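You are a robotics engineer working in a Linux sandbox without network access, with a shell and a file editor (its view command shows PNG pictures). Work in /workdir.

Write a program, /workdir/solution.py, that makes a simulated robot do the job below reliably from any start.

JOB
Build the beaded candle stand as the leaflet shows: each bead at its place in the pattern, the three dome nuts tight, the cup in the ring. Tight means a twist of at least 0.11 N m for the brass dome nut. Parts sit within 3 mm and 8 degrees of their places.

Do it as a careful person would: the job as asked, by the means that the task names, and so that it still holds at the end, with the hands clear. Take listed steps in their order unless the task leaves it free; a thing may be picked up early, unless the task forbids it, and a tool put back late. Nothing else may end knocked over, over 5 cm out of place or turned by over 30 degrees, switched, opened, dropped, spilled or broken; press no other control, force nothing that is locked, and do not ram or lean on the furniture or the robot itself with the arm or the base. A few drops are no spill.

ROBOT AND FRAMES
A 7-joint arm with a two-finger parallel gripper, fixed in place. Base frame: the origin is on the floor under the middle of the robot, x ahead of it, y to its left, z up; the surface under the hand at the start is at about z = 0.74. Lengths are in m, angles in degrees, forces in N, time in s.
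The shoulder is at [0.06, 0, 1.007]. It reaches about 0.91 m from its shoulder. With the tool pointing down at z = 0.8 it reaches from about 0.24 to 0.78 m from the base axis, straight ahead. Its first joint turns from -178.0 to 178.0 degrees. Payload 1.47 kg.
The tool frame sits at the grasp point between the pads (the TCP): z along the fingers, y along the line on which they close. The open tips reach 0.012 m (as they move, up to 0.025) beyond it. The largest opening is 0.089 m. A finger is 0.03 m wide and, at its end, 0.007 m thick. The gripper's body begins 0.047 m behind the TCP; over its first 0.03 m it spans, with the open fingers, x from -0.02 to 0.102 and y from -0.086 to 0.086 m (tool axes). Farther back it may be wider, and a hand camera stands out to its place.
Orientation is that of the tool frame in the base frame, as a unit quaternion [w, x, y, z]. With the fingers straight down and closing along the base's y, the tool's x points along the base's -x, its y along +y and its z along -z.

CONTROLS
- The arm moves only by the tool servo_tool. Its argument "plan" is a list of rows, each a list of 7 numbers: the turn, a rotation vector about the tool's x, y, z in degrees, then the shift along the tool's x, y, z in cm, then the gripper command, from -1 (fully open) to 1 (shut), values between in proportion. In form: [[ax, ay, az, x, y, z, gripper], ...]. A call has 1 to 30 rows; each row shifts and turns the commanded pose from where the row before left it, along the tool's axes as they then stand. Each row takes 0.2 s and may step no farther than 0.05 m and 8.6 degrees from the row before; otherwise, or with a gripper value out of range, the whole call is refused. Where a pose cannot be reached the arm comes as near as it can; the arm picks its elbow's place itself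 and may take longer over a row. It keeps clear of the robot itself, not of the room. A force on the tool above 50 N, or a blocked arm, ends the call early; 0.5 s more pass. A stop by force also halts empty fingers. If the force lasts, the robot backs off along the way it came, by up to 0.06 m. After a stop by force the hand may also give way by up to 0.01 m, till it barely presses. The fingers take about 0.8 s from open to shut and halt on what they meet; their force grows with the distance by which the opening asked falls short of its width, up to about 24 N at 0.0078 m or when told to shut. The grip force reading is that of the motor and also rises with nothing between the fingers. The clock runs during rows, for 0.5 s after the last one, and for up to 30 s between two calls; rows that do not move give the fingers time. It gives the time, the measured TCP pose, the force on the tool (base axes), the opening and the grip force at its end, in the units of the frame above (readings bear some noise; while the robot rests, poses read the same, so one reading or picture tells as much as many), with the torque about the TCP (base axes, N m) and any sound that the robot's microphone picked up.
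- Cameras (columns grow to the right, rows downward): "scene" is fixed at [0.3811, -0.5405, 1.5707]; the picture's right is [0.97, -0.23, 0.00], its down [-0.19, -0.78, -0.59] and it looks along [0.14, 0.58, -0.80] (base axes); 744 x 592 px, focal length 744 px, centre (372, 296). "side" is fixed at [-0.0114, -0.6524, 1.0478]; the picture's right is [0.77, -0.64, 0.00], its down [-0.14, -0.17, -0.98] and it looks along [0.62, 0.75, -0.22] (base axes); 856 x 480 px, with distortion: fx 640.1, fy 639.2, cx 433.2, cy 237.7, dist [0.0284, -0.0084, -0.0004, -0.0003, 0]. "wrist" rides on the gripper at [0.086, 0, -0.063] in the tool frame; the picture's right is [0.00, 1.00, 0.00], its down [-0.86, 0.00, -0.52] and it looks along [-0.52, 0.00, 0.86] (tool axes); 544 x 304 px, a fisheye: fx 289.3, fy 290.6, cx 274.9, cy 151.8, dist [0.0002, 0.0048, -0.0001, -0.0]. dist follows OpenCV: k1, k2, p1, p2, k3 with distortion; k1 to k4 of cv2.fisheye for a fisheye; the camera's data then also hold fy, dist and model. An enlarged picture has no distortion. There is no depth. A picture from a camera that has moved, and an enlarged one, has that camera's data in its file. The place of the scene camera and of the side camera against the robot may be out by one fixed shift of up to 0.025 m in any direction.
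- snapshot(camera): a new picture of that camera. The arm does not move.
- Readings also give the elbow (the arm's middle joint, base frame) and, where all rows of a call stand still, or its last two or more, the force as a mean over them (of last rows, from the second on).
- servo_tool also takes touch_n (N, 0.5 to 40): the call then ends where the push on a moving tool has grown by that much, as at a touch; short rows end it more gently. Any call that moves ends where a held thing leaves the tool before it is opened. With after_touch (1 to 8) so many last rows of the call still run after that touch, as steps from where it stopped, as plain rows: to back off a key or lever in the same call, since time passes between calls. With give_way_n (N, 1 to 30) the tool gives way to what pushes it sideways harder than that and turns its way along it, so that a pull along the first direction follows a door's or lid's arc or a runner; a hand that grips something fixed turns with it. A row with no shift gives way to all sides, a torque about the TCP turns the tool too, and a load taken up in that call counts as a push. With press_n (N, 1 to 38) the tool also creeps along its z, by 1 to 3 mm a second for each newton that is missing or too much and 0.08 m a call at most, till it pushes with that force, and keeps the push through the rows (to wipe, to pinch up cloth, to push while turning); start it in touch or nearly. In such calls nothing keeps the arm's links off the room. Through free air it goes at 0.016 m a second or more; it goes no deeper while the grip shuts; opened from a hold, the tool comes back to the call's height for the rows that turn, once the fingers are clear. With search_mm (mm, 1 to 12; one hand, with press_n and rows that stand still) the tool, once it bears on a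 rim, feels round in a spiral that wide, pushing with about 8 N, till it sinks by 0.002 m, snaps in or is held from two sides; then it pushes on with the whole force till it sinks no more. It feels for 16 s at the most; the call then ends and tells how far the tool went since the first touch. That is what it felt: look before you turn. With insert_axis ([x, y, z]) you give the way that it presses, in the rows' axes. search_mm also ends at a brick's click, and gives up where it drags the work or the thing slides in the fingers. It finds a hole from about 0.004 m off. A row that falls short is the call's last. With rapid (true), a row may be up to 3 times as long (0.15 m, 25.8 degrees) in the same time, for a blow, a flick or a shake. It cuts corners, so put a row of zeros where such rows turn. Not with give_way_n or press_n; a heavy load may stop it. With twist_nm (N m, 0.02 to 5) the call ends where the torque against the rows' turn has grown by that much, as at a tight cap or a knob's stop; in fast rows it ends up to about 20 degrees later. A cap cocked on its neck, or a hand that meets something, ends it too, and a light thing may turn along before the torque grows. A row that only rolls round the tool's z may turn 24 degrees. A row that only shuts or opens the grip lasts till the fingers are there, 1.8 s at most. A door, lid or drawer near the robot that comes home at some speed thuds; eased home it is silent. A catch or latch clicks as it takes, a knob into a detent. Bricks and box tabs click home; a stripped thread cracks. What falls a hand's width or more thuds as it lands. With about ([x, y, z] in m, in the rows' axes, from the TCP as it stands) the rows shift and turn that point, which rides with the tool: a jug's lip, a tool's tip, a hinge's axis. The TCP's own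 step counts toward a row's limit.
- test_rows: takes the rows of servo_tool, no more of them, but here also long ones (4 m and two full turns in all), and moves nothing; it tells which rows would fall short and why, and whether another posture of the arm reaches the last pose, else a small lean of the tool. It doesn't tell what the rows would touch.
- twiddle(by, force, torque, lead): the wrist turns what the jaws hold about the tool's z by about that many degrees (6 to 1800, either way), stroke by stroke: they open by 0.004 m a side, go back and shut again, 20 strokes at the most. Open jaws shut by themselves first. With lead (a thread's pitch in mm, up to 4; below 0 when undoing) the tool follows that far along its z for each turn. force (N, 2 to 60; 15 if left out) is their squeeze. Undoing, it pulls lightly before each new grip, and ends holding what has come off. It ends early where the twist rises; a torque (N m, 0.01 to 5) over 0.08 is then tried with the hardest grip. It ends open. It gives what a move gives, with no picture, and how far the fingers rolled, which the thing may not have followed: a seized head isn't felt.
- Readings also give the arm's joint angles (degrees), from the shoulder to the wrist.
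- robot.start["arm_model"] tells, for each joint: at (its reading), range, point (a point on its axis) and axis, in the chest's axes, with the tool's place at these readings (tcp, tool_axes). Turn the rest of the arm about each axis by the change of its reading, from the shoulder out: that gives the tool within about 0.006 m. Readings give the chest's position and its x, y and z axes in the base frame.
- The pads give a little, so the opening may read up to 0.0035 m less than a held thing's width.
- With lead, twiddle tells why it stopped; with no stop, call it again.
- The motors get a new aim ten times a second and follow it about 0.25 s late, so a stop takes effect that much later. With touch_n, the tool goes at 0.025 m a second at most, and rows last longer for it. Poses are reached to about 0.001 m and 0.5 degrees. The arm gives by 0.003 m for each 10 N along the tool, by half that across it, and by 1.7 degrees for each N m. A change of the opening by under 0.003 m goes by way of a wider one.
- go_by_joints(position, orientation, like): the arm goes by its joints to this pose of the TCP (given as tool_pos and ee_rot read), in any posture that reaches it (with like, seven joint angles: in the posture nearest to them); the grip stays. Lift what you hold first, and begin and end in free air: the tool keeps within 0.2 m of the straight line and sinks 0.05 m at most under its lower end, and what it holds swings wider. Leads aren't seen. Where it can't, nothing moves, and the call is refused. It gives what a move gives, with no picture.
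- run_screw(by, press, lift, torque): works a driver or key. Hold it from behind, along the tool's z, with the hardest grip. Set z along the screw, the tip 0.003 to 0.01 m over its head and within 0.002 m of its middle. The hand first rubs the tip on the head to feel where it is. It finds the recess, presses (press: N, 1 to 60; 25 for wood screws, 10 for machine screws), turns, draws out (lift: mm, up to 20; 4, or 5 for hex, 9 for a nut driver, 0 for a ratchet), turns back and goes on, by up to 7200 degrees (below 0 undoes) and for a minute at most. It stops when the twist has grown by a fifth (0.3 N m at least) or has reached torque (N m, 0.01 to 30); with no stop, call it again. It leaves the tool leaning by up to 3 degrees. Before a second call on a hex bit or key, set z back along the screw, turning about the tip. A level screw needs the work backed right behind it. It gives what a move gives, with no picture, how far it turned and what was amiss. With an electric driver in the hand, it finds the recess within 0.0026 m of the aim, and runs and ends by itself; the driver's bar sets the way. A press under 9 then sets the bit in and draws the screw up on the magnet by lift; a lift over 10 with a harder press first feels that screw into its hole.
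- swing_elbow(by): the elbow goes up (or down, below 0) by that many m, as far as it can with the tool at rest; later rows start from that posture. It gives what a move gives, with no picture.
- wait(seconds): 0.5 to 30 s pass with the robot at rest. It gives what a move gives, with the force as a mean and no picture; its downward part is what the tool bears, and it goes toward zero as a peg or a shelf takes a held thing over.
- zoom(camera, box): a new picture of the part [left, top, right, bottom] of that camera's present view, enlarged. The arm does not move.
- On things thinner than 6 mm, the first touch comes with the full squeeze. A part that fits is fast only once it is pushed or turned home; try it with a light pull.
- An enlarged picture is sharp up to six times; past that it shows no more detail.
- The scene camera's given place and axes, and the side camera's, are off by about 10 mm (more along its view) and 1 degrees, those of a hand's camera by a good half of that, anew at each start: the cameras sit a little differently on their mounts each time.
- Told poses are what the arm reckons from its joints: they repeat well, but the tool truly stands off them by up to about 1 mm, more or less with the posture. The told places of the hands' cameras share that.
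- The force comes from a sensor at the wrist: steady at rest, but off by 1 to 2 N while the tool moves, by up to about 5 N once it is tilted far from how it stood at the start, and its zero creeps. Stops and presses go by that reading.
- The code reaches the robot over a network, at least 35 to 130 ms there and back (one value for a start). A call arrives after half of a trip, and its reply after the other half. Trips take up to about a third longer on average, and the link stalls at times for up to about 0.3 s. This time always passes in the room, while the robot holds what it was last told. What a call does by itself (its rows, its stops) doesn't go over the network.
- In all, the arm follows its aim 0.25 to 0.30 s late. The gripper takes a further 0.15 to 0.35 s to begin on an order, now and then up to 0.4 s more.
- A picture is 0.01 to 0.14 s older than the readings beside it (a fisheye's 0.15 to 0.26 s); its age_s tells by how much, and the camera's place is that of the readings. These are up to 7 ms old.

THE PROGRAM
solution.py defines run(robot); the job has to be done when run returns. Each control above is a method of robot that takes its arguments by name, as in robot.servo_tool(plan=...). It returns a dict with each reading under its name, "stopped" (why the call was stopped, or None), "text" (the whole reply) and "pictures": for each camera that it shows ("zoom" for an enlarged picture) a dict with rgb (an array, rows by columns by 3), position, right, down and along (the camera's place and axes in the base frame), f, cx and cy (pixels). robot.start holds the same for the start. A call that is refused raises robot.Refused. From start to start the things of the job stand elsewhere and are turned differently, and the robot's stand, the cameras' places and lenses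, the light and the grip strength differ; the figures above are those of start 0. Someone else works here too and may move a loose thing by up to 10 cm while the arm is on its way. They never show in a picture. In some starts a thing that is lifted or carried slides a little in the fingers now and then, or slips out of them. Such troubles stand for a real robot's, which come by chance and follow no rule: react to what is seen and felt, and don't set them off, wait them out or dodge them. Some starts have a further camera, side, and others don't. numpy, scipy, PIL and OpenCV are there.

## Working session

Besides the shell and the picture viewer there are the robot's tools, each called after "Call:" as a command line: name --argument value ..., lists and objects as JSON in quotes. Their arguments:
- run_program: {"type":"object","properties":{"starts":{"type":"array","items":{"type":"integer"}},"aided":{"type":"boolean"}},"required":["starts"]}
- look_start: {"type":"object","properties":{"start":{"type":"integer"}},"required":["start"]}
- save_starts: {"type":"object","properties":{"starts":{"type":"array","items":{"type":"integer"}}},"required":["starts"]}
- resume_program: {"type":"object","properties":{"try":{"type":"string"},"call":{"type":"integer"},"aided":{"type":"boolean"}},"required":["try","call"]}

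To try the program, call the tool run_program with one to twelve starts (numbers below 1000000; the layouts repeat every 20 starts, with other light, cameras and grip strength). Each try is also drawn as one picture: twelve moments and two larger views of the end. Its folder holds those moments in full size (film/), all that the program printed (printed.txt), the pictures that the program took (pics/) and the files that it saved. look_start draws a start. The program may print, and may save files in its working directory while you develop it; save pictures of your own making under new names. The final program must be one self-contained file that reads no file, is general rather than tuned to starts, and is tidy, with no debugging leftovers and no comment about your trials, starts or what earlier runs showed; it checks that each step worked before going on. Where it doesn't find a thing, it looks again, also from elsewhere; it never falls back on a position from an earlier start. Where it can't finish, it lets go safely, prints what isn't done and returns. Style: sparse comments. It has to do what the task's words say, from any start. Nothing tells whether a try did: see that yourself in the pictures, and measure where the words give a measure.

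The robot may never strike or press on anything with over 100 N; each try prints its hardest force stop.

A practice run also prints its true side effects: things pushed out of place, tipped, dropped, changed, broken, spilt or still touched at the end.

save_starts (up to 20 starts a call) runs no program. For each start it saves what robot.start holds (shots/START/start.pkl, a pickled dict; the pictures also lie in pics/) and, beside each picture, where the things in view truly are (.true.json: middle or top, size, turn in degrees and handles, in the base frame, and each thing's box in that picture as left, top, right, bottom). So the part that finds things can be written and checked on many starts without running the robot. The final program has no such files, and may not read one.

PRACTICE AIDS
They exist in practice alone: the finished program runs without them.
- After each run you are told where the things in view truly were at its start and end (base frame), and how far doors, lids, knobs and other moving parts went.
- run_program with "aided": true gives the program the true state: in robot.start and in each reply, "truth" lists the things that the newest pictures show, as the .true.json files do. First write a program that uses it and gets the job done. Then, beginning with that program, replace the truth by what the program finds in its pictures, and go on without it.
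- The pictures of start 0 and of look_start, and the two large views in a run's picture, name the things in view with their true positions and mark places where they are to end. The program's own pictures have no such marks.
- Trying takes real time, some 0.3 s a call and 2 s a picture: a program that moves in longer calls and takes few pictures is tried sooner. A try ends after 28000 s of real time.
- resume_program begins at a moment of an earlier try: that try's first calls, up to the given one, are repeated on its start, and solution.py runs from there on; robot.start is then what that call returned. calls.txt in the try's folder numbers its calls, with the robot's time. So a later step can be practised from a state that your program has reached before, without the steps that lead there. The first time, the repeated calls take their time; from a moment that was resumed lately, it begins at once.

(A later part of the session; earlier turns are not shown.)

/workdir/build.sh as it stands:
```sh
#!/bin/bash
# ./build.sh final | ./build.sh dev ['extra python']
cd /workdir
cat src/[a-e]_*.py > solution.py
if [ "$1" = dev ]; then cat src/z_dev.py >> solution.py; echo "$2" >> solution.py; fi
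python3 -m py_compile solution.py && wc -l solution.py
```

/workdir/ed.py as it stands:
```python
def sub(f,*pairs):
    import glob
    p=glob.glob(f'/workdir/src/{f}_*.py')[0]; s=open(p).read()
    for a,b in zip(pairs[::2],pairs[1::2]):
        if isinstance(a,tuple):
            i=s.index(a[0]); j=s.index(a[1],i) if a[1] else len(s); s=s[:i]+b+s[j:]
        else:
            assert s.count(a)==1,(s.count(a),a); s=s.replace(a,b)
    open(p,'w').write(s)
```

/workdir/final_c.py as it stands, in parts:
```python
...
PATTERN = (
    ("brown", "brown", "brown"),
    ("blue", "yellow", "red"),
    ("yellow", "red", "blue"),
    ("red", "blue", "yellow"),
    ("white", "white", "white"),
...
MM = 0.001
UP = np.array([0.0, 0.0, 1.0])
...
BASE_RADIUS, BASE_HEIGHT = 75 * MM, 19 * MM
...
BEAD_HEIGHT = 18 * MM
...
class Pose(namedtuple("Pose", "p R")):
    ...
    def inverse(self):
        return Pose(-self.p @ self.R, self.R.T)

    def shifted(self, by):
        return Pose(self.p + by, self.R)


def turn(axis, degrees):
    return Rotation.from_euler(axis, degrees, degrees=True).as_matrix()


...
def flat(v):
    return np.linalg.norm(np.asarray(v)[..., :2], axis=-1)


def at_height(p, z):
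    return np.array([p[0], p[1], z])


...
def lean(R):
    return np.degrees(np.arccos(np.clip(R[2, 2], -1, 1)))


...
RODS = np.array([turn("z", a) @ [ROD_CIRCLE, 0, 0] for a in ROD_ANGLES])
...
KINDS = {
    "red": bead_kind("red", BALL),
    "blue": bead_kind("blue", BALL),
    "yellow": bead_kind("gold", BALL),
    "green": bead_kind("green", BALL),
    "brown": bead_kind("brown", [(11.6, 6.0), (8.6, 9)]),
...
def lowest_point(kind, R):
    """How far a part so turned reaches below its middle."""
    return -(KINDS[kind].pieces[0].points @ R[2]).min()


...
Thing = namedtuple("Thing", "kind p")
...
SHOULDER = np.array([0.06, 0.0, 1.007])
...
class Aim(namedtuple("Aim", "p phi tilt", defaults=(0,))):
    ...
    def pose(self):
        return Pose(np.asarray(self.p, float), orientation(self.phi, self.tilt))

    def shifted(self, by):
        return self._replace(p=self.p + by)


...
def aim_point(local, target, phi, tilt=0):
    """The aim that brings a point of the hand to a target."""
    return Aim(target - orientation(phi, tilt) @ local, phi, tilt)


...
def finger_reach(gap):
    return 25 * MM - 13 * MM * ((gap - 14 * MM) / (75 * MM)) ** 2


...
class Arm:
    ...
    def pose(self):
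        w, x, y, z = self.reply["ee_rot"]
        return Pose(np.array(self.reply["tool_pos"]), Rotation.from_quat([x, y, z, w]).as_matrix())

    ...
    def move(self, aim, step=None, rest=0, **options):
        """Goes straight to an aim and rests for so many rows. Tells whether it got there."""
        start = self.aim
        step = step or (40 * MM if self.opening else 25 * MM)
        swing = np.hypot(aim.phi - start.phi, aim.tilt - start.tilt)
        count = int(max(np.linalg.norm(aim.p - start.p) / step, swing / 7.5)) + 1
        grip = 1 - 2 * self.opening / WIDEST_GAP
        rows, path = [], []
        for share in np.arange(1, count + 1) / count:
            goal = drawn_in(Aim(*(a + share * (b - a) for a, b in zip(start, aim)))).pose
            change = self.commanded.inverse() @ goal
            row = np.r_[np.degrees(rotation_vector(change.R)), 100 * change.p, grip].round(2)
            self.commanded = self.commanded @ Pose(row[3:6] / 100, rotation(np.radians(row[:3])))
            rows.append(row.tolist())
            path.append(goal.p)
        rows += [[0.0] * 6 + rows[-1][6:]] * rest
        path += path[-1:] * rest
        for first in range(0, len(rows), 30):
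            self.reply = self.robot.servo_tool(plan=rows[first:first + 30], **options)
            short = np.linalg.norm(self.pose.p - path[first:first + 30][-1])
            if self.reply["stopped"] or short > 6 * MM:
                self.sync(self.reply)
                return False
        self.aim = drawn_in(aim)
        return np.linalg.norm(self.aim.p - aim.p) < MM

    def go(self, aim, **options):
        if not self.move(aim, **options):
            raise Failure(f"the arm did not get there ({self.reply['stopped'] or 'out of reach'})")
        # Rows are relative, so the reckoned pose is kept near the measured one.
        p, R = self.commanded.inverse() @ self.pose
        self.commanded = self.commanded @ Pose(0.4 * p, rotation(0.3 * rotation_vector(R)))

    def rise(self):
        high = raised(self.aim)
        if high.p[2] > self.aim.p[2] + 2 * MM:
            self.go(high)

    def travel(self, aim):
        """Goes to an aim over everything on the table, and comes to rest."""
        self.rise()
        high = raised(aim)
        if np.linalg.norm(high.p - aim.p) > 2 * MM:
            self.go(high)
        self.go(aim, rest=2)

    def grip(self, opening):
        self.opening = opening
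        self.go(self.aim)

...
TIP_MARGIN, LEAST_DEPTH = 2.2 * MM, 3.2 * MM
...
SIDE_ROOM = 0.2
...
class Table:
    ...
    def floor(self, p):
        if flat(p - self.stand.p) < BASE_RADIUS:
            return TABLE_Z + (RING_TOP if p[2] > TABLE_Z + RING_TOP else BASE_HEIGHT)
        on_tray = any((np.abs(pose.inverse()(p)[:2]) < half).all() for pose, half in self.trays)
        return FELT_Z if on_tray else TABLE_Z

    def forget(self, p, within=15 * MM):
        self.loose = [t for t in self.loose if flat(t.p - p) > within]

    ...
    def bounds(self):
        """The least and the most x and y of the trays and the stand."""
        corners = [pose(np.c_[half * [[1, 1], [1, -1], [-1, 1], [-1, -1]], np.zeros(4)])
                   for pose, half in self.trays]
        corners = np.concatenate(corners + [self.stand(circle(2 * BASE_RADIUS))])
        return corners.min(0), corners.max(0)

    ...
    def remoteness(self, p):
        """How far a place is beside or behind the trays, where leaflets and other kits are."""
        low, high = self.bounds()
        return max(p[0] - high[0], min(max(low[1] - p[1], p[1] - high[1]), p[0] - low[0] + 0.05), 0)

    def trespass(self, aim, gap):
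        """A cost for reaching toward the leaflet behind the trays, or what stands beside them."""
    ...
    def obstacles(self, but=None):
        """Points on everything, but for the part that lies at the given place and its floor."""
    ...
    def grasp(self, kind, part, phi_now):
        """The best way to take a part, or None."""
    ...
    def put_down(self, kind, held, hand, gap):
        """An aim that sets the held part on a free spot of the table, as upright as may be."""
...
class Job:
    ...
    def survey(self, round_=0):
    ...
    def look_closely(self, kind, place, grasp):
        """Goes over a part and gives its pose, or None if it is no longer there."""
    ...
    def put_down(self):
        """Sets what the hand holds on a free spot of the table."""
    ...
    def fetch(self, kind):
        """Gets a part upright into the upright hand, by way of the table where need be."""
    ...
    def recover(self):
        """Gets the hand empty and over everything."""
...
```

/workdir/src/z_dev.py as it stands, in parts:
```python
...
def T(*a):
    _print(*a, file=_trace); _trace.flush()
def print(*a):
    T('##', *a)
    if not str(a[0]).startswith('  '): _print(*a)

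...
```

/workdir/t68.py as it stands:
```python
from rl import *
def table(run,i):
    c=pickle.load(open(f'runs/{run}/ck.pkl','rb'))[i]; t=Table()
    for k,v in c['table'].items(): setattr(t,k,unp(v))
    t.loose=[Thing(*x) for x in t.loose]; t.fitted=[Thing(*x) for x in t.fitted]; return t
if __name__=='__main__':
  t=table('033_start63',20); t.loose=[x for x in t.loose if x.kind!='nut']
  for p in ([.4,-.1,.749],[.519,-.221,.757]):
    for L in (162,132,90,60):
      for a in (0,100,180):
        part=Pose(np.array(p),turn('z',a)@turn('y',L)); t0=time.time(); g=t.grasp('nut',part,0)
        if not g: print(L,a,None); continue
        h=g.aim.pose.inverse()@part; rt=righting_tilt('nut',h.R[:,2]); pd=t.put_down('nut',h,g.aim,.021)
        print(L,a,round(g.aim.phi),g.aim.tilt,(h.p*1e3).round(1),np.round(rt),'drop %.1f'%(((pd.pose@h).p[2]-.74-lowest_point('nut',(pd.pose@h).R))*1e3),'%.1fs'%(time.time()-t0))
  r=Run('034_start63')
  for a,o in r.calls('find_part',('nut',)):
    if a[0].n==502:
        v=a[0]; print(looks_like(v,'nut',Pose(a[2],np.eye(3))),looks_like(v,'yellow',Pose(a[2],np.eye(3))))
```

View /workdir/m84.png

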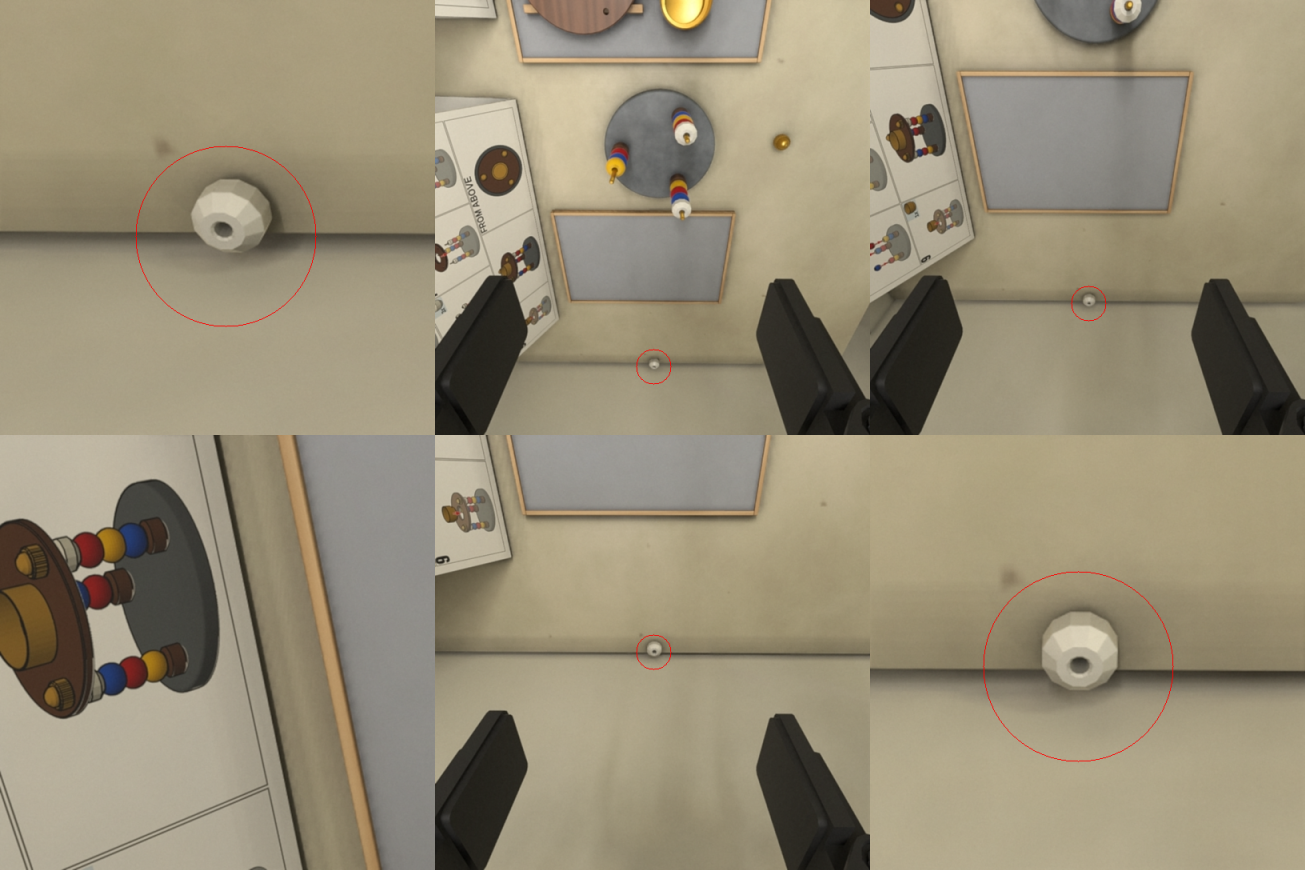

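```bash
cd /workdir && cp -r src src_041 && cat > t72.py <<'E'
from t68 import *
t=table('022_start44',14); print(t.bounds(),t.stand.p)
for kind in ('white','blue'):
 for p in ([.613,.378],[.613,.380],[.45,.379],[.72,.379],[.613,.37],[.613,.36],[.613,.35],[.613,.33],[.613,.30]):
  for R in (np.eye(3),turn('z',33)@turn('y',85)):
    if kind=='white' and R[2,2]<1 or kind=='blue' and R[2,2]==1: continue
    part=Pose(np.r_[p,.74+lowest_point(kind,R)],R); t0=time.time()
    g=t.grasp(kind,part,0)
    print(kind,p,round(lean(R)),g and (round(g.aim.phi),g.aim.tilt,((g.aim.pose.inverse()@part).p*1e3).round(1),round(t.trespass(g.aim,.032))),'%.1fs'%(time.time()-t0))
E
python3 t72.py; python3 - <<'E'
from ed import sub
sub('d','''TIP_MARGIN, LEAST_DEPTH = 2.2 * MM, 3.2 * MM
''','''TIP_MARGIN, SAFE_DEPTH, LEAST_DEPTH = 2.2 * MM, 3.2 * MM, -2 * MM
LAST_RESORT = 500
''','''SIDE_ROOM = 0.2
''','''SIDE_ROOM, WALL_MARGIN = 0.2, 13 * MM
''','''        if aside[:-1].max() > SIDE_ROOM:
            return np.inf
''','''        cramped = max(aside[:-1].max() - SIDE_ROOM, 0) / WALL_MARGIN
        if cramped > 1:
            return np.inf
''','''        return (4 * max(behind, 0) + 0.15 * max(beside, 0)) / MM
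''','''        return (4 * max(behind, 0) + 0.15 * max(beside, 0)) / MM + 2 * LAST_RESORT * cramped
''','''                holds += [(cost + 2 * (wanted - depth) / MM,
                           [shift * MM, 0, finger_reach(width) - depth])
                          for depth in min(wanted, deepest) - np.array([0, 3.4]) * MM
                          if depth >= min(LEAST_DEPTH, wanted)]
''','''                for depth in min(wanted, deepest) - np.array([0, 3.4]) * MM:
                    if depth >= min(LEAST_DEPTH, wanted):
                        shallow = depth < min(SAFE_DEPTH, wanted)
                        holds.append((cost + 2 * (wanted - depth) / MM + LAST_RESORT * shallow,
                                      [shift * MM, 0, finger_reach(width) - depth]))
''')
E
echo; python3 t72.py
```

```text
(array([ 0.45656979, -0.408     ,  0.74      ]), array([0.77 , 0.178, 0.752])) [ 0.60656978 -0.11997757  0.74      ]
white [0.613, 0.378] 0 None 1.6s
white [0.613, 0.38] 0 None 1.5s
white [0.45, 0.379] 0 None 1.7s
white [0.72, 0.379] 0 None 0.5s
white [0.613, 0.37] 0 None 1.6s
white [0.613, 0.36] 0 None 1.6s
white [0.613, 0.35] 0 (-90, 20, array([ 8. ,  0. , 20.5]), 23) 1.5s
white [0.613, 0.33] 0 (-90, 10, array([ 0. ,  0. , 20.7]), 23) 1.3s
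white [0.613, 0.3] 0 (0, 0, array([ 0.,  0., 18.]), 25) 1.2s
blue [0.613, 0.378] 85 None 3.6s
blue [0.613, 0.38] 85 None 3.2s
blue [0.45, 0.379] 85 None 3.1s
blue [0.72, 0.379] 85 None 0.9s
blue [0.613, 0.37] 85 None 2.9s
blue [0.613, 0.36] 85 None 3.3s
blue [0.613, 0.35] 85 (-107, 20, array([ 0. ,  0. , 20.7]), 25) 2.3s
blue [0.613, 0.33] 85 (-127, 20, array([-0. ,  0. , 20.7]), 26) 1.7s
blue [0.613, 0.3] 85 (-127, 20, array([-0. ,  0. , 20.7]), 22) 1.5s

(array([ 0.45656979, -0.408     ,  0.74      ]), array([0.77 , 0.178, 0.752])) [ 0.60656978 -0.11997757  0.74      ]
white [0.613, 0.378] 0 (-90, 25, array([-4. ,  0. , 26.6]), 784) 4.0s
white [0.613, 0.38] 0 (-90, 25, array([-4. ,  0. , 26.6]), 938) 3.9s
white [0.45, 0.379] 0 (-90, 25, array([-4. , -0. , 26.6]), 861) 4.4s
white [0.72, 0.379] 0 None 1.4s
white [0.613, 0.37] 0 (-90, 25, array([-4. ,  0. , 26.6]), 167) 4.1s
white [0.613, 0.36] 0 (-90, 25, array([ 8.,  0., 21.]), 417) 1.8s
white [0.613, 0.35] 0 (-90, 20, array([ 8. ,  0. , 20.5]), 23) 1.7s
white [0.613, 0.33] 0 (-90, 10, array([ 0. ,  0. , 20.7]), 23) 1.3s
white [0.613, 0.3] 0 (0, 0, array([ 0.,  0., 18.]), 25) 1.0s
blue [0.613, 0.378] 85 (-87, 25, array([-8. ,  0. , 25.7]), 626) 4.2s
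blue [0.613, 0.38] 85 (-87, 25, array([-8. , -0. , 25.7]), 780) 4.2s
blue [0.45, 0.379] 85 (-87, 25, array([-8. , -0. , 25.7]), 703) 5.1s
blue [0.72, 0.379] 85 (-97, 25, array([-8. ,  0. , 25.7]), 823) 1.8s
blue [0.613, 0.37] 85 (-87, 25, array([-8. , -0. , 25.7]), 23) 4.6s
blue [0.613, 0.36] 85 (-87, 25, array([ 4. ,  0. , 20.1]), 258) 3.0s
blue [0.613, 0.35] 85 (-107, 20, array([ 0. ,  0. , 20.7]), 25) 2.1s
blue [0.613, 0.33] 85 (-127, 20, array([-0. ,  0. , 20.7]), 26) 1.7s
blue [0.613, 0.3] 85 (-127, 20, array([-0. ,  0. , 20.7]), 22) 1.3s
```

```bash
cd /workdir && cat > t73.py <<'E'
import sys
from t68 import *
from multiprocessing import Pool
def seq(run):
    t=table(run,2); phi=-90; out=[]
    for level,cols in enumerate(PATTERN):
        for rod,kind in enumerate(cols):
            for n,place in enumerate(sorted([x.p for x in t.loose if x.kind==kind],key=lambda p: flat(p-SHOULDER)+3*t.remoteness(p))):
                g=t.grasp(kind,Pose(place,np.eye(3)),phi)
                if g: break
            h=g.aim.pose.inverse()(place)*1e3
            if n or h[2]>21.7 or g.aim.tilt<-40 or t.trespass(g.aim,.032)>100: out.append((kind,n,place.round(3),g.aim.tilt,h.round(1)))
            t.forget(place); t.fitted.append(Thing(kind,RODS[rod]+(BASE_HEIGHT+(level+.5)*BEAD_HEIGHT)*UP)); phi=0
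    return run,out
runs=[f'022_start{s}' for s in range(41,53)]+[f'033_start{s}' for s in range(53,61)]
with Pool(4) as p:
    for r in p.map(seq,runs):
        if r[1]: print(r)
print('done')
E
python3 t73.py; cat > wall_hook.py <<'E'
STOP=2
def AFTER(s):
    a=s.arm; loc=[-.004,0,.0262]; t=s.table; Y=t.bounds()[1][1]
    for kind,far in (('green',[.613,.2]),('white',[.55,.2]),('brown',[.47,.199]),('green',[.66,.192]),('green',[.6,.183])):
        s.recover(); s.fetch(kind); s.put_down(); s.recover(); p=t.loose[-1].p
        p=s.look_closely(kind,p,t.grasp(kind,Pose(p,np.eye(3)),-90)).p
        aim=aim_point(loc,p,-90,25)
        a.opening=.032; a.travel(aim.shifted(.03*UP)); a.go(aim,touch_n=4); a.grip(0)
        q=np.r_[far[0],Y+far[1],.7492]; out=aim_point(loc,q,-90,25)
        a.travel(out.shifted([0,-.02,.005])); a.move(out,touch_n=4,step=.003); a.grip(.033); a.go(out.shifted([0,-.01,.04])); a.rise()
        t.forget(p); T('== WALL',kind,far)
        try:
            s.recover()
            for r in range(3):
                s.survey(r); t.loose=[x for x in t.loose if x.kind!=kind or x.p[1]>Y+.15]
                if any(x.kind==kind for x in t.loose): break
            at=[x.p for x in t.loose if x.kind==kind]
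            s.fetch(kind); print('wall',kind,far,'round',r,at,'ok',a.reply['clock']); s.put_down()
        except Failure as e: print('wall',far,e)
E
./build.sh dev "$(cat wall_hook.py)"
```

```text
('033_start57', [('blue', 0, array([0.803, 0.328, 0.749]), -30, array([-8. ,  0. , 21.6]))])
done
1706 solution.py
```

Call:
run_program --starts '[84,53]'

```text
start 84: the program ran to its end; ended at 703 s after 553 calls; force stops 0; side effects: none; picture: runs/042_start84/film.png
truly, at the start (base frame, m): brown wooden bead middle [0.753, 0.027, 0.757], turned 8.0 degrees; brown wooden bead middle [0.524, 0.085, 0.757], turned -90.0 degrees; brown wooden bead middle [0.632, 0.085, 0.757], turned -90.0 degrees; red round bead middle [0.578, 0.028, 0.757], turned -90.0 degrees; yellow round bead middle [0.383, 0.176, 0.749], turned 119.0 degrees; blue round bead middle [0.578, 0.142, 0.757], turned -90.0 degrees; blue round bead middle [0.686, 0.126, 0.757], turned -22.0 degrees; red round bead middle [0.757, 0.1, 0.757], turned 99.0 degrees; yellow round bead middle [0.434, 0.087, 0.749], turned 84.0 degrees; yellow round bead middle [0.578, 0.085, 0.757], turned -90.0 degrees; blue round bead middle [0.744, 0.171, 0.758], turned -11.0 degrees; red round bead middle [0.686, 0.028, 0.757], turned -90.0 degrees; white faceted bead middle [0.628, 0.005, 0.757], turned -70.0 degrees; white faceted bead middle [0.686, 0.085, 0.757], turned -90.0 degrees; white faceted bead middle [0.577, 0.198, 0.749], turned -131.0 degrees; wooden top ring middle [0.692, -0.32, 0.762], turned -90.0 degrees
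truly, at the end (base frame, m): brown wooden bead middle [0.753, 0.027, 0.757], turned 8.0 degrees; brown wooden bead middle [0.38, -0.081, 0.749], turned -125.0 degrees; brown wooden bead middle [0.632, 0.085, 0.757], turned -90.0 degrees; red round bead middle [0.578, 0.028, 0.757], turned -90.0 degrees; yellow round bead middle [0.383, 0.176, 0.749], turned 119.0 degrees; blue round bead middle [0.578, 0.141, 0.757], turned -92.0 degrees; blue round bead middle [0.686, 0.126, 0.757], turned -22.0 degrees; red round bead middle [0.757, 0.1, 0.757], turned 99.0 degrees; yellow round bead middle [0.434, 0.087, 0.749], turned 84.0 degrees; yellow round bead middle [0.578, 0.085, 0.757], turned -90.0 degrees; blue round bead middle [0.744, 0.171, 0.758], turned -11.0 degrees; red round bead middle [0.686, 0.028, 0.757], turned -90.0 degrees; white faceted bead middle [0.656, 0.016, 0.757], turned -68.0 degrees; white faceted bead middle [0.686, 0.085, 0.757], turned -90.0 degrees; white faceted bead middle [0.38, -0.201, 0.749], turned -153.0 degrees; wooden top ring middle [0.692, -0.32, 0.762], turned -90.0 degrees
The stand is built.
wall green [0.613, 0.2] round 1 [array([0.6132, 0.3757, 0.749 ])] ok 202.4
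wall white [0.55, 0.2] round 1 [array([0.5505, 0.375 , 0.749 ])] ok 359.4
wall brown [0.47, 0.199] round 1 [array([0.4698, 0.3746, 0.749 ])] ok 507.3
wall green [0.66, 0.192] round 1 [array([0.6613, 0.3679, 0.749 ])] ok 655.0
Traceback (most recent call last):
  File "solution.py", line 1669, in run
    if AFTER: AFTER(s)
              ~~~~~^^^
  File "solution.py", line 1697, in AFTER
    a.travel(out.shifted([0,-.02,.005])); a.move(out,touch_n=4,step=.003); a.grip(.033); a.go(out.shifted([0,-.01,.04])); a.rise()
    ~~~~~~~~^^^^^^^^^^^^^^^^^^^^^^^^^^^^
  File "solution.py", line 826, in travel
    self.go(high)
    ~~~~~~~^^^^^^
  File "solution.py", line 811, in go
    raise Failure(f"the arm did not get there ({self.reply['stopped'] or 'out of reach'})")
<run_path>.Failure: the arm did not get there (stopped in row 7: the held thing left the tool; the commanded pose is now the measured one)

start 53: the program ran to its end; ended at 876 s after 712 calls; force stops 0; side effects: none; picture: runs/042_start53/film.png
truly, at the start (base frame, m): brown wooden bead middle [0.74, 0.028, 0.757], turned -90.0 degrees; brown wooden bead middle [0.524, 0.085, 0.757], turned -90.0 degrees; brown wooden bead middle [0.622, 0.11, 0.757], turned 11.0 degrees; red round bead middle [0.584, 0.023, 0.757], turned -104.0 degrees; yellow round bead middle [0.45, 0.151, 0.749], turned -86.0 degrees; blue round bead middle [0.569, 0.249, 0.749], turned 32.0 degrees; blue round bead middle [0.73, 0.24, 0.749], turned 59.0 degrees; red round bead middle [0.74, 0.085, 0.757], turned -90.0 degrees; yellow round bead middle [0.535, 0.026, 0.757], turned -1.0 degrees; yellow round bead middle [0.578, 0.085, 0.757], turned -90.0 degrees; blue round bead middle [0.74, 0.142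, 0.757], turned -90.0 degrees; red round bead middle [0.686, 0.028, 0.757], turned -90.0 degrees; white faceted bead middle [0.632, 0.028, 0.757], turned -90.0 degrees; white faceted bead middle [0.686, 0.085, 0.757], turned -90.0 degrees; white faceted bead middle [0.636, 0.247, 0.749], turned 107.0 degrees; wooden top ring middle [0.683, -0.333, 0.762], turned -88.0 degrees
truly, at the end (base frame, m): brown wooden bead middle [0.74, 0.028, 0.757], turned -90.0 degrees; brown wooden bead middle [0.42, -0.08, 0.749], turned -101.0 degrees; brown wooden bead middle [0.622, 0.11, 0.757], turned 11.0 degrees; red round bead middle [0.584, 0.023, 0.757], turned -104.0 degrees; yellow round bead middle [0.45, 0.151, 0.749], turned -86.0 degrees; blue round bead middle [0.569, 0.249, 0.749], turned 32.0 degrees; blue round bead middle [0.73, 0.24, 0.749], turned 59.0 degrees; red round bead middle [0.74, 0.085, 0.757], turned -90.0 degrees; yellow round bead middle [0.535, 0.026, 0.757], turned -1.0 degrees; yellow round bead middle [0.578, 0.085, 0.757], turned -90.0 degrees; blue round bead middle [0.74, 0.142, 0.757], turned -90.0 degrees; red round bead middle [0.686, 0.028, 0.757], turned -90.0 degrees; white faceted bead middle [0.38, -0.001, 0.749], turned -113.0 degrees; white faceted bead middle [0.686, 0.085, 0.757], turned -90.0 degrees; white faceted bead middle [0.636, 0.247, 0.749], turned 107.0 degrees; wooden top ring middle [0.683, -0.333, 0.762], turned -88.0 degrees
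The stand is built.
wall green [0.613, 0.2] round 1 [array([0.6142, 0.3797, 0.749 ])] ok 218.1
wall white [0.55, 0.2] round 1 [array([0.5509, 0.3795, 0.749 ])] ok 374.1
wall brown [0.47, 0.199] round 1 [array([0.4704, 0.3792, 0.749 ])] ok 560.0
wall [0.66, 0.192] the arm did not get there (stopped in row 11: the held thing left the tool; the commanded pose is now the measured one)
wall green [0.6, 0.183] round 1 [array([0.601 , 0.3631, 0.749 ])] ok 865.2
```

```bash
cd /workdir && cp final_c.py solution.py; for s in 84 53; do echo "--- $s"; grep -E "servo_tool.*\[0\.[0-9]+, 0\.3[4-9][0-9]*, 0\.[789]|left the tool|== WALL" runs/042_start$s/trace.txt | awk '/== WALL/{n=0} {n++; if(n<=8 || /left the tool/) print}' | sed -e 's/ M \[[^]]*\]//' -e "s/{'mean.*//" -e 's/servo_tool//' -e 's/ j3,7 [^ ]* [^ ]* j5,6 [^ ]* [^ ]*//' | cut -c1-170 | sed -n '7,40p'; done | cut -c1-160 | awk 'NR<=18 || (NR>35 && NR<46) || /left the tool/'
```

```text
--- 84
== WALL green [0.613, 0.2]
146  8  t 165.9 [0.6133, 0.3608, 0.9312] phi -90.1 tilt 24.7 F [-0.1, 0.1, 0.3] gap 0.05 0.0  
147  5  t 167.5 [0.613, 0.3605, 0.8261] phi -90.0 tilt 24.9 F [0.1, 0.4, -0.1] gap 0.05 0.0  
149  2  t 172.4 [0.6128, 0.364, 0.8264] phi -89.9 tilt 24.9 F [0.2, 0.1, 0.2] gap 0.0318 0.0  
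150  3 {'touch_n': 4.0} t 175.4 [0.6129, 0.3638, 0.7717] phi -89.9 tilt 25.1 F [0.1, 0.5, 0.1] gap 0.0318 0.0  
151  1  t 176.8 [0.6129, 0.3638, 0.7716] phi -89.9 tilt 25.1 F [-0.4, 0.3, -0.1] gap 0.022 27.9  
152  3  t 178.0 [0.6123, 0.3631, 0.8258] phi -89.9 tilt 25.0 F [0.2, 0.6, -0.4] gap 0.022 27.7  
153  5  t 179.7 [0.6134, 0.3637, 0.9298] phi -89.9 tilt 25.0 F [-0.1, -0.1, -0.3] gap 0.022 28.1  
== WALL white [0.55, 0.2]
267  7  t 319.4 [0.551, 0.3595, 0.9313] phi -90.0 tilt 24.7 F [-0.5, 0.4, 0.1] gap 0.0497 0.0  
268  5  t 321.0 [0.5506, 0.3601, 0.8261] phi -89.9 tilt 24.9 F [0.3, 0.6, 0.0] gap 0.0497 0.1  
270  2  t 326.9 [0.5505, 0.3625, 0.8261] phi -89.9 tilt 24.9 F [0.1, 0.5, -0.2] gap 0.0315 0.0  
271  3 {'touch_n': 4.0} t 329.9 [0.551, 0.3624, 0.7716] phi -89.9 tilt 24.9 F [-0.4, 0.3, -0.3] gap 0.0315 0.1  
272  1  t 331.3 [0.5507, 0.3624, 0.7715] phi -89.7 tilt 25.2 F [-0.1, 0.3, 0.1] gap 0.0227 27.5  
273  3  t 332.5 [0.5503, 0.3619, 0.8264] phi -90.1 tilt 24.8 F [0.0, 0.6, -0.4] gap 0.0227 27.8  
274  5  t 334.2 [0.5494, 0.3615, 0.9295] phi -90.1 tilt 24.9 F [0.0, 0.5, -0.5] gap 0.0227 27.6  
== WALL brown [0.47, 0.199]
553  16  t 702.8 [0.4555, 0.1168, 0.9298] phi -89.8 tilt 25.0 F [-0.5, 1.1, -0.2] gap 0.0 21.3 stopped in row 7: the held thing left the tool; the commanded pos
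stopped in row 7: the held thing left the tool; the commanded pose is now the measured one
--- 53
== WALL green [0.613, 0.2]
154  8  t 181.2 [0.6146, 0.3643, 0.9299] phi -89.7 tilt 24.9 F [-0.4, -0.1, 0.6] gap 0.0499 0.0  
155  5  t 182.9 [0.6144, 0.3648, 0.8261] phi -89.9 tilt 24.9 F [-0.6, -0.2, 0.8] gap 0.0499 0.1  
157  2  t 188.2 [0.6137, 0.3651, 0.8261] phi -89.9 tilt 24.9 F [-0.5, -0.3, 0.8] gap 0.0319 0.1  
158  3 {'touch_n': 4.0} t 191.3 [0.6128, 0.3654, 0.7716] phi -90.1 tilt 25.2 F [-0.5, -0.3, 0.5] gap 0.0319 0.1  
159  1  t 192.7 [0.6128, 0.3654, 0.7716] phi -90.1 tilt 25.2 F [-0.3, -0.2, 0.8] gap 0.0221 28.2  
160  3  t 194.0 [0.6128, 0.365, 0.8263] phi -90.1 tilt 25.2 F [-0.6, -0.3, 0.7] gap 0.0221 27.6  
161  5  t 195.7 [0.6133, 0.3652, 0.9295] phi -89.9 tilt 24.7 F [-0.9, -0.2, 0.1] gap 0.0221 28.0  
== WALL white [0.55, 0.2]
561  14  t 696.3 [0.4811, 0.2483, 0.9314] phi -96.6 tilt 25.1 F [0.4, 0.2, 1.4] gap 0.0 22.5 stopped in row 11: the held thing left the tool; the commanded pose
stopped in row 11: the held thing left the tool; the commanded pose is now the measured one
```

```bash
cd /workdir && nproc && cat > t74.py <<'E'
import os; os.environ['OMP_NUM_THREADS']=os.environ['OPENBLAS_NUM_THREADS']='1'
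from t68 import *
from multiprocessing import Pool
cv2.setNumThreads(1)
t=table('022_start41',11); rng=np.random.default_rng(0); r=.0117
S=[]
for i,(pose,half) in enumerate(t.trays):
    for name,out in (('in',-r),('out',.0045+r)):
        h=half+out
        for u in (-.6,0,.6):
            for side,q in (('front',[-h[0],u*h[1]]),('back',[h[0],u*h[1]]),('right',[u*h[0],-h[1]]),('left',[u*h[0],h[1]])): S.append((f'tray{i} {name} {side}',pose(np.r_[q,0])))
        if name=='in':
            for a in (-1,1):
                for b in (-1,1): S.append((f'tray{i} corner',pose(np.r_[a*h[0],b*h[1],0])))
for a in range(0,360,30): S.append(('base',t.stand(turn('z',a)@[BASE_RADIUS+r,0,0])))
for y in (-.08,-.02,.04,.31): S.append(('leaflet',np.array([.778,y,0])))
for p in ([.27,-.3],[.27,0],[.27,.3],[.3,.45],[.35,-.45],[.42,-.5]): S.append(('front',np.r_[p,0]))
ob=t.obstacles()
def f(a):
    name,p=a; p=at_height(p,.75); res=[]
    if any(flat(x.p-p)<KINDS[x.kind].radius+.011 for x in t.loose) or flat(p-t.stand.p)<BASE_RADIUS+.011: return None
    for R in (np.eye(3),turn('z',rng.uniform(0,180))@turn('y',85)):
        part=Pose(at_height(p,t.floor(p)+lowest_point('blue',R)),R); g=t.grasp('blue',part,0)
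        res.append('NONE' if not g else 'shallow' if g.aim.pose.inverse()(part.p)[2]>.0217 else 'ok')
    return name,p[:2].round(3),res
with Pool(os.cpu_count()) as P: out=[x for x in P.map(f,S) if x]
print(len(out))
for x in out:
    if x[2]!=['ok','ok']: print(x)
E
time python3 t74.py
```

```text
2
75
('base', array([ 0.694, -0.019]), ['shallow', 'ok'])
('base', array([0.607, 0.068]), ['shallow', 'shallow'])
('base', array([0.563, 0.056]), ['shallow', 'ok'])
('base', array([ 0.564, -0.094]), ['shallow', 'ok'])
('base', array([ 0.607, -0.106]), ['shallow', 'ok'])
('front', array([ 0.42, -0.5 ]), ['shallow', 'shallow'])
real	1m43.024s
user	2m59.367s
sys	0m0.215s
```

```bash
cd /workdir && ./build.sh final && cp solution.py final_d.py && awk 'length>100' solution.py; diff final_c.py final_d.py
```

```text
1558 solution.py
882c882,883
< TIP_MARGIN, LEAST_DEPTH = 2.2 * MM, 3.2 * MM
---
> TIP_MARGIN, SAFE_DEPTH, LEAST_DEPTH = 2.2 * MM, 3.2 * MM, -2 * MM
> LAST_RESORT = 500
886c887
< SIDE_ROOM = 0.2
---
> SIDE_ROOM, WALL_MARGIN = 0.2, 13 * MM
979c980,981
<         if aside[:-1].max() > SIDE_ROOM:
---
>         cramped = max(aside[:-1].max() - SIDE_ROOM, 0) / WALL_MARGIN
>         if cramped > 1:
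983c985
<         return (4 * max(behind, 0) + 0.15 * max(beside, 0)) / MM
---
>         return (4 * max(behind, 0) + 0.15 * max(beside, 0)) / MM + 2 * LAST_RESORT * cramped
1035,1038c1037,1041
<                 holds += [(cost + 2 * (wanted - depth) / MM,
<                            [shift * MM, 0, finger_reach(width) - depth])
<                           for depth in min(wanted, deepest) - np.array([0, 3.4]) * MM
<                           if depth >= min(LEAST_DEPTH, wanted)]
---
>                 for depth in min(wanted, deepest) - np.array([0, 3.4]) * MM:
>                     if depth >= min(LEAST_DEPTH, wanted):
>                         shallow = depth < min(SAFE_DEPTH, wanted)
>                         holds.append((cost + 2 * (wanted - depth) / MM + LAST_RESORT * shallow,
>                                       [shift * MM, 0, finger_reach(width) - depth]))
```

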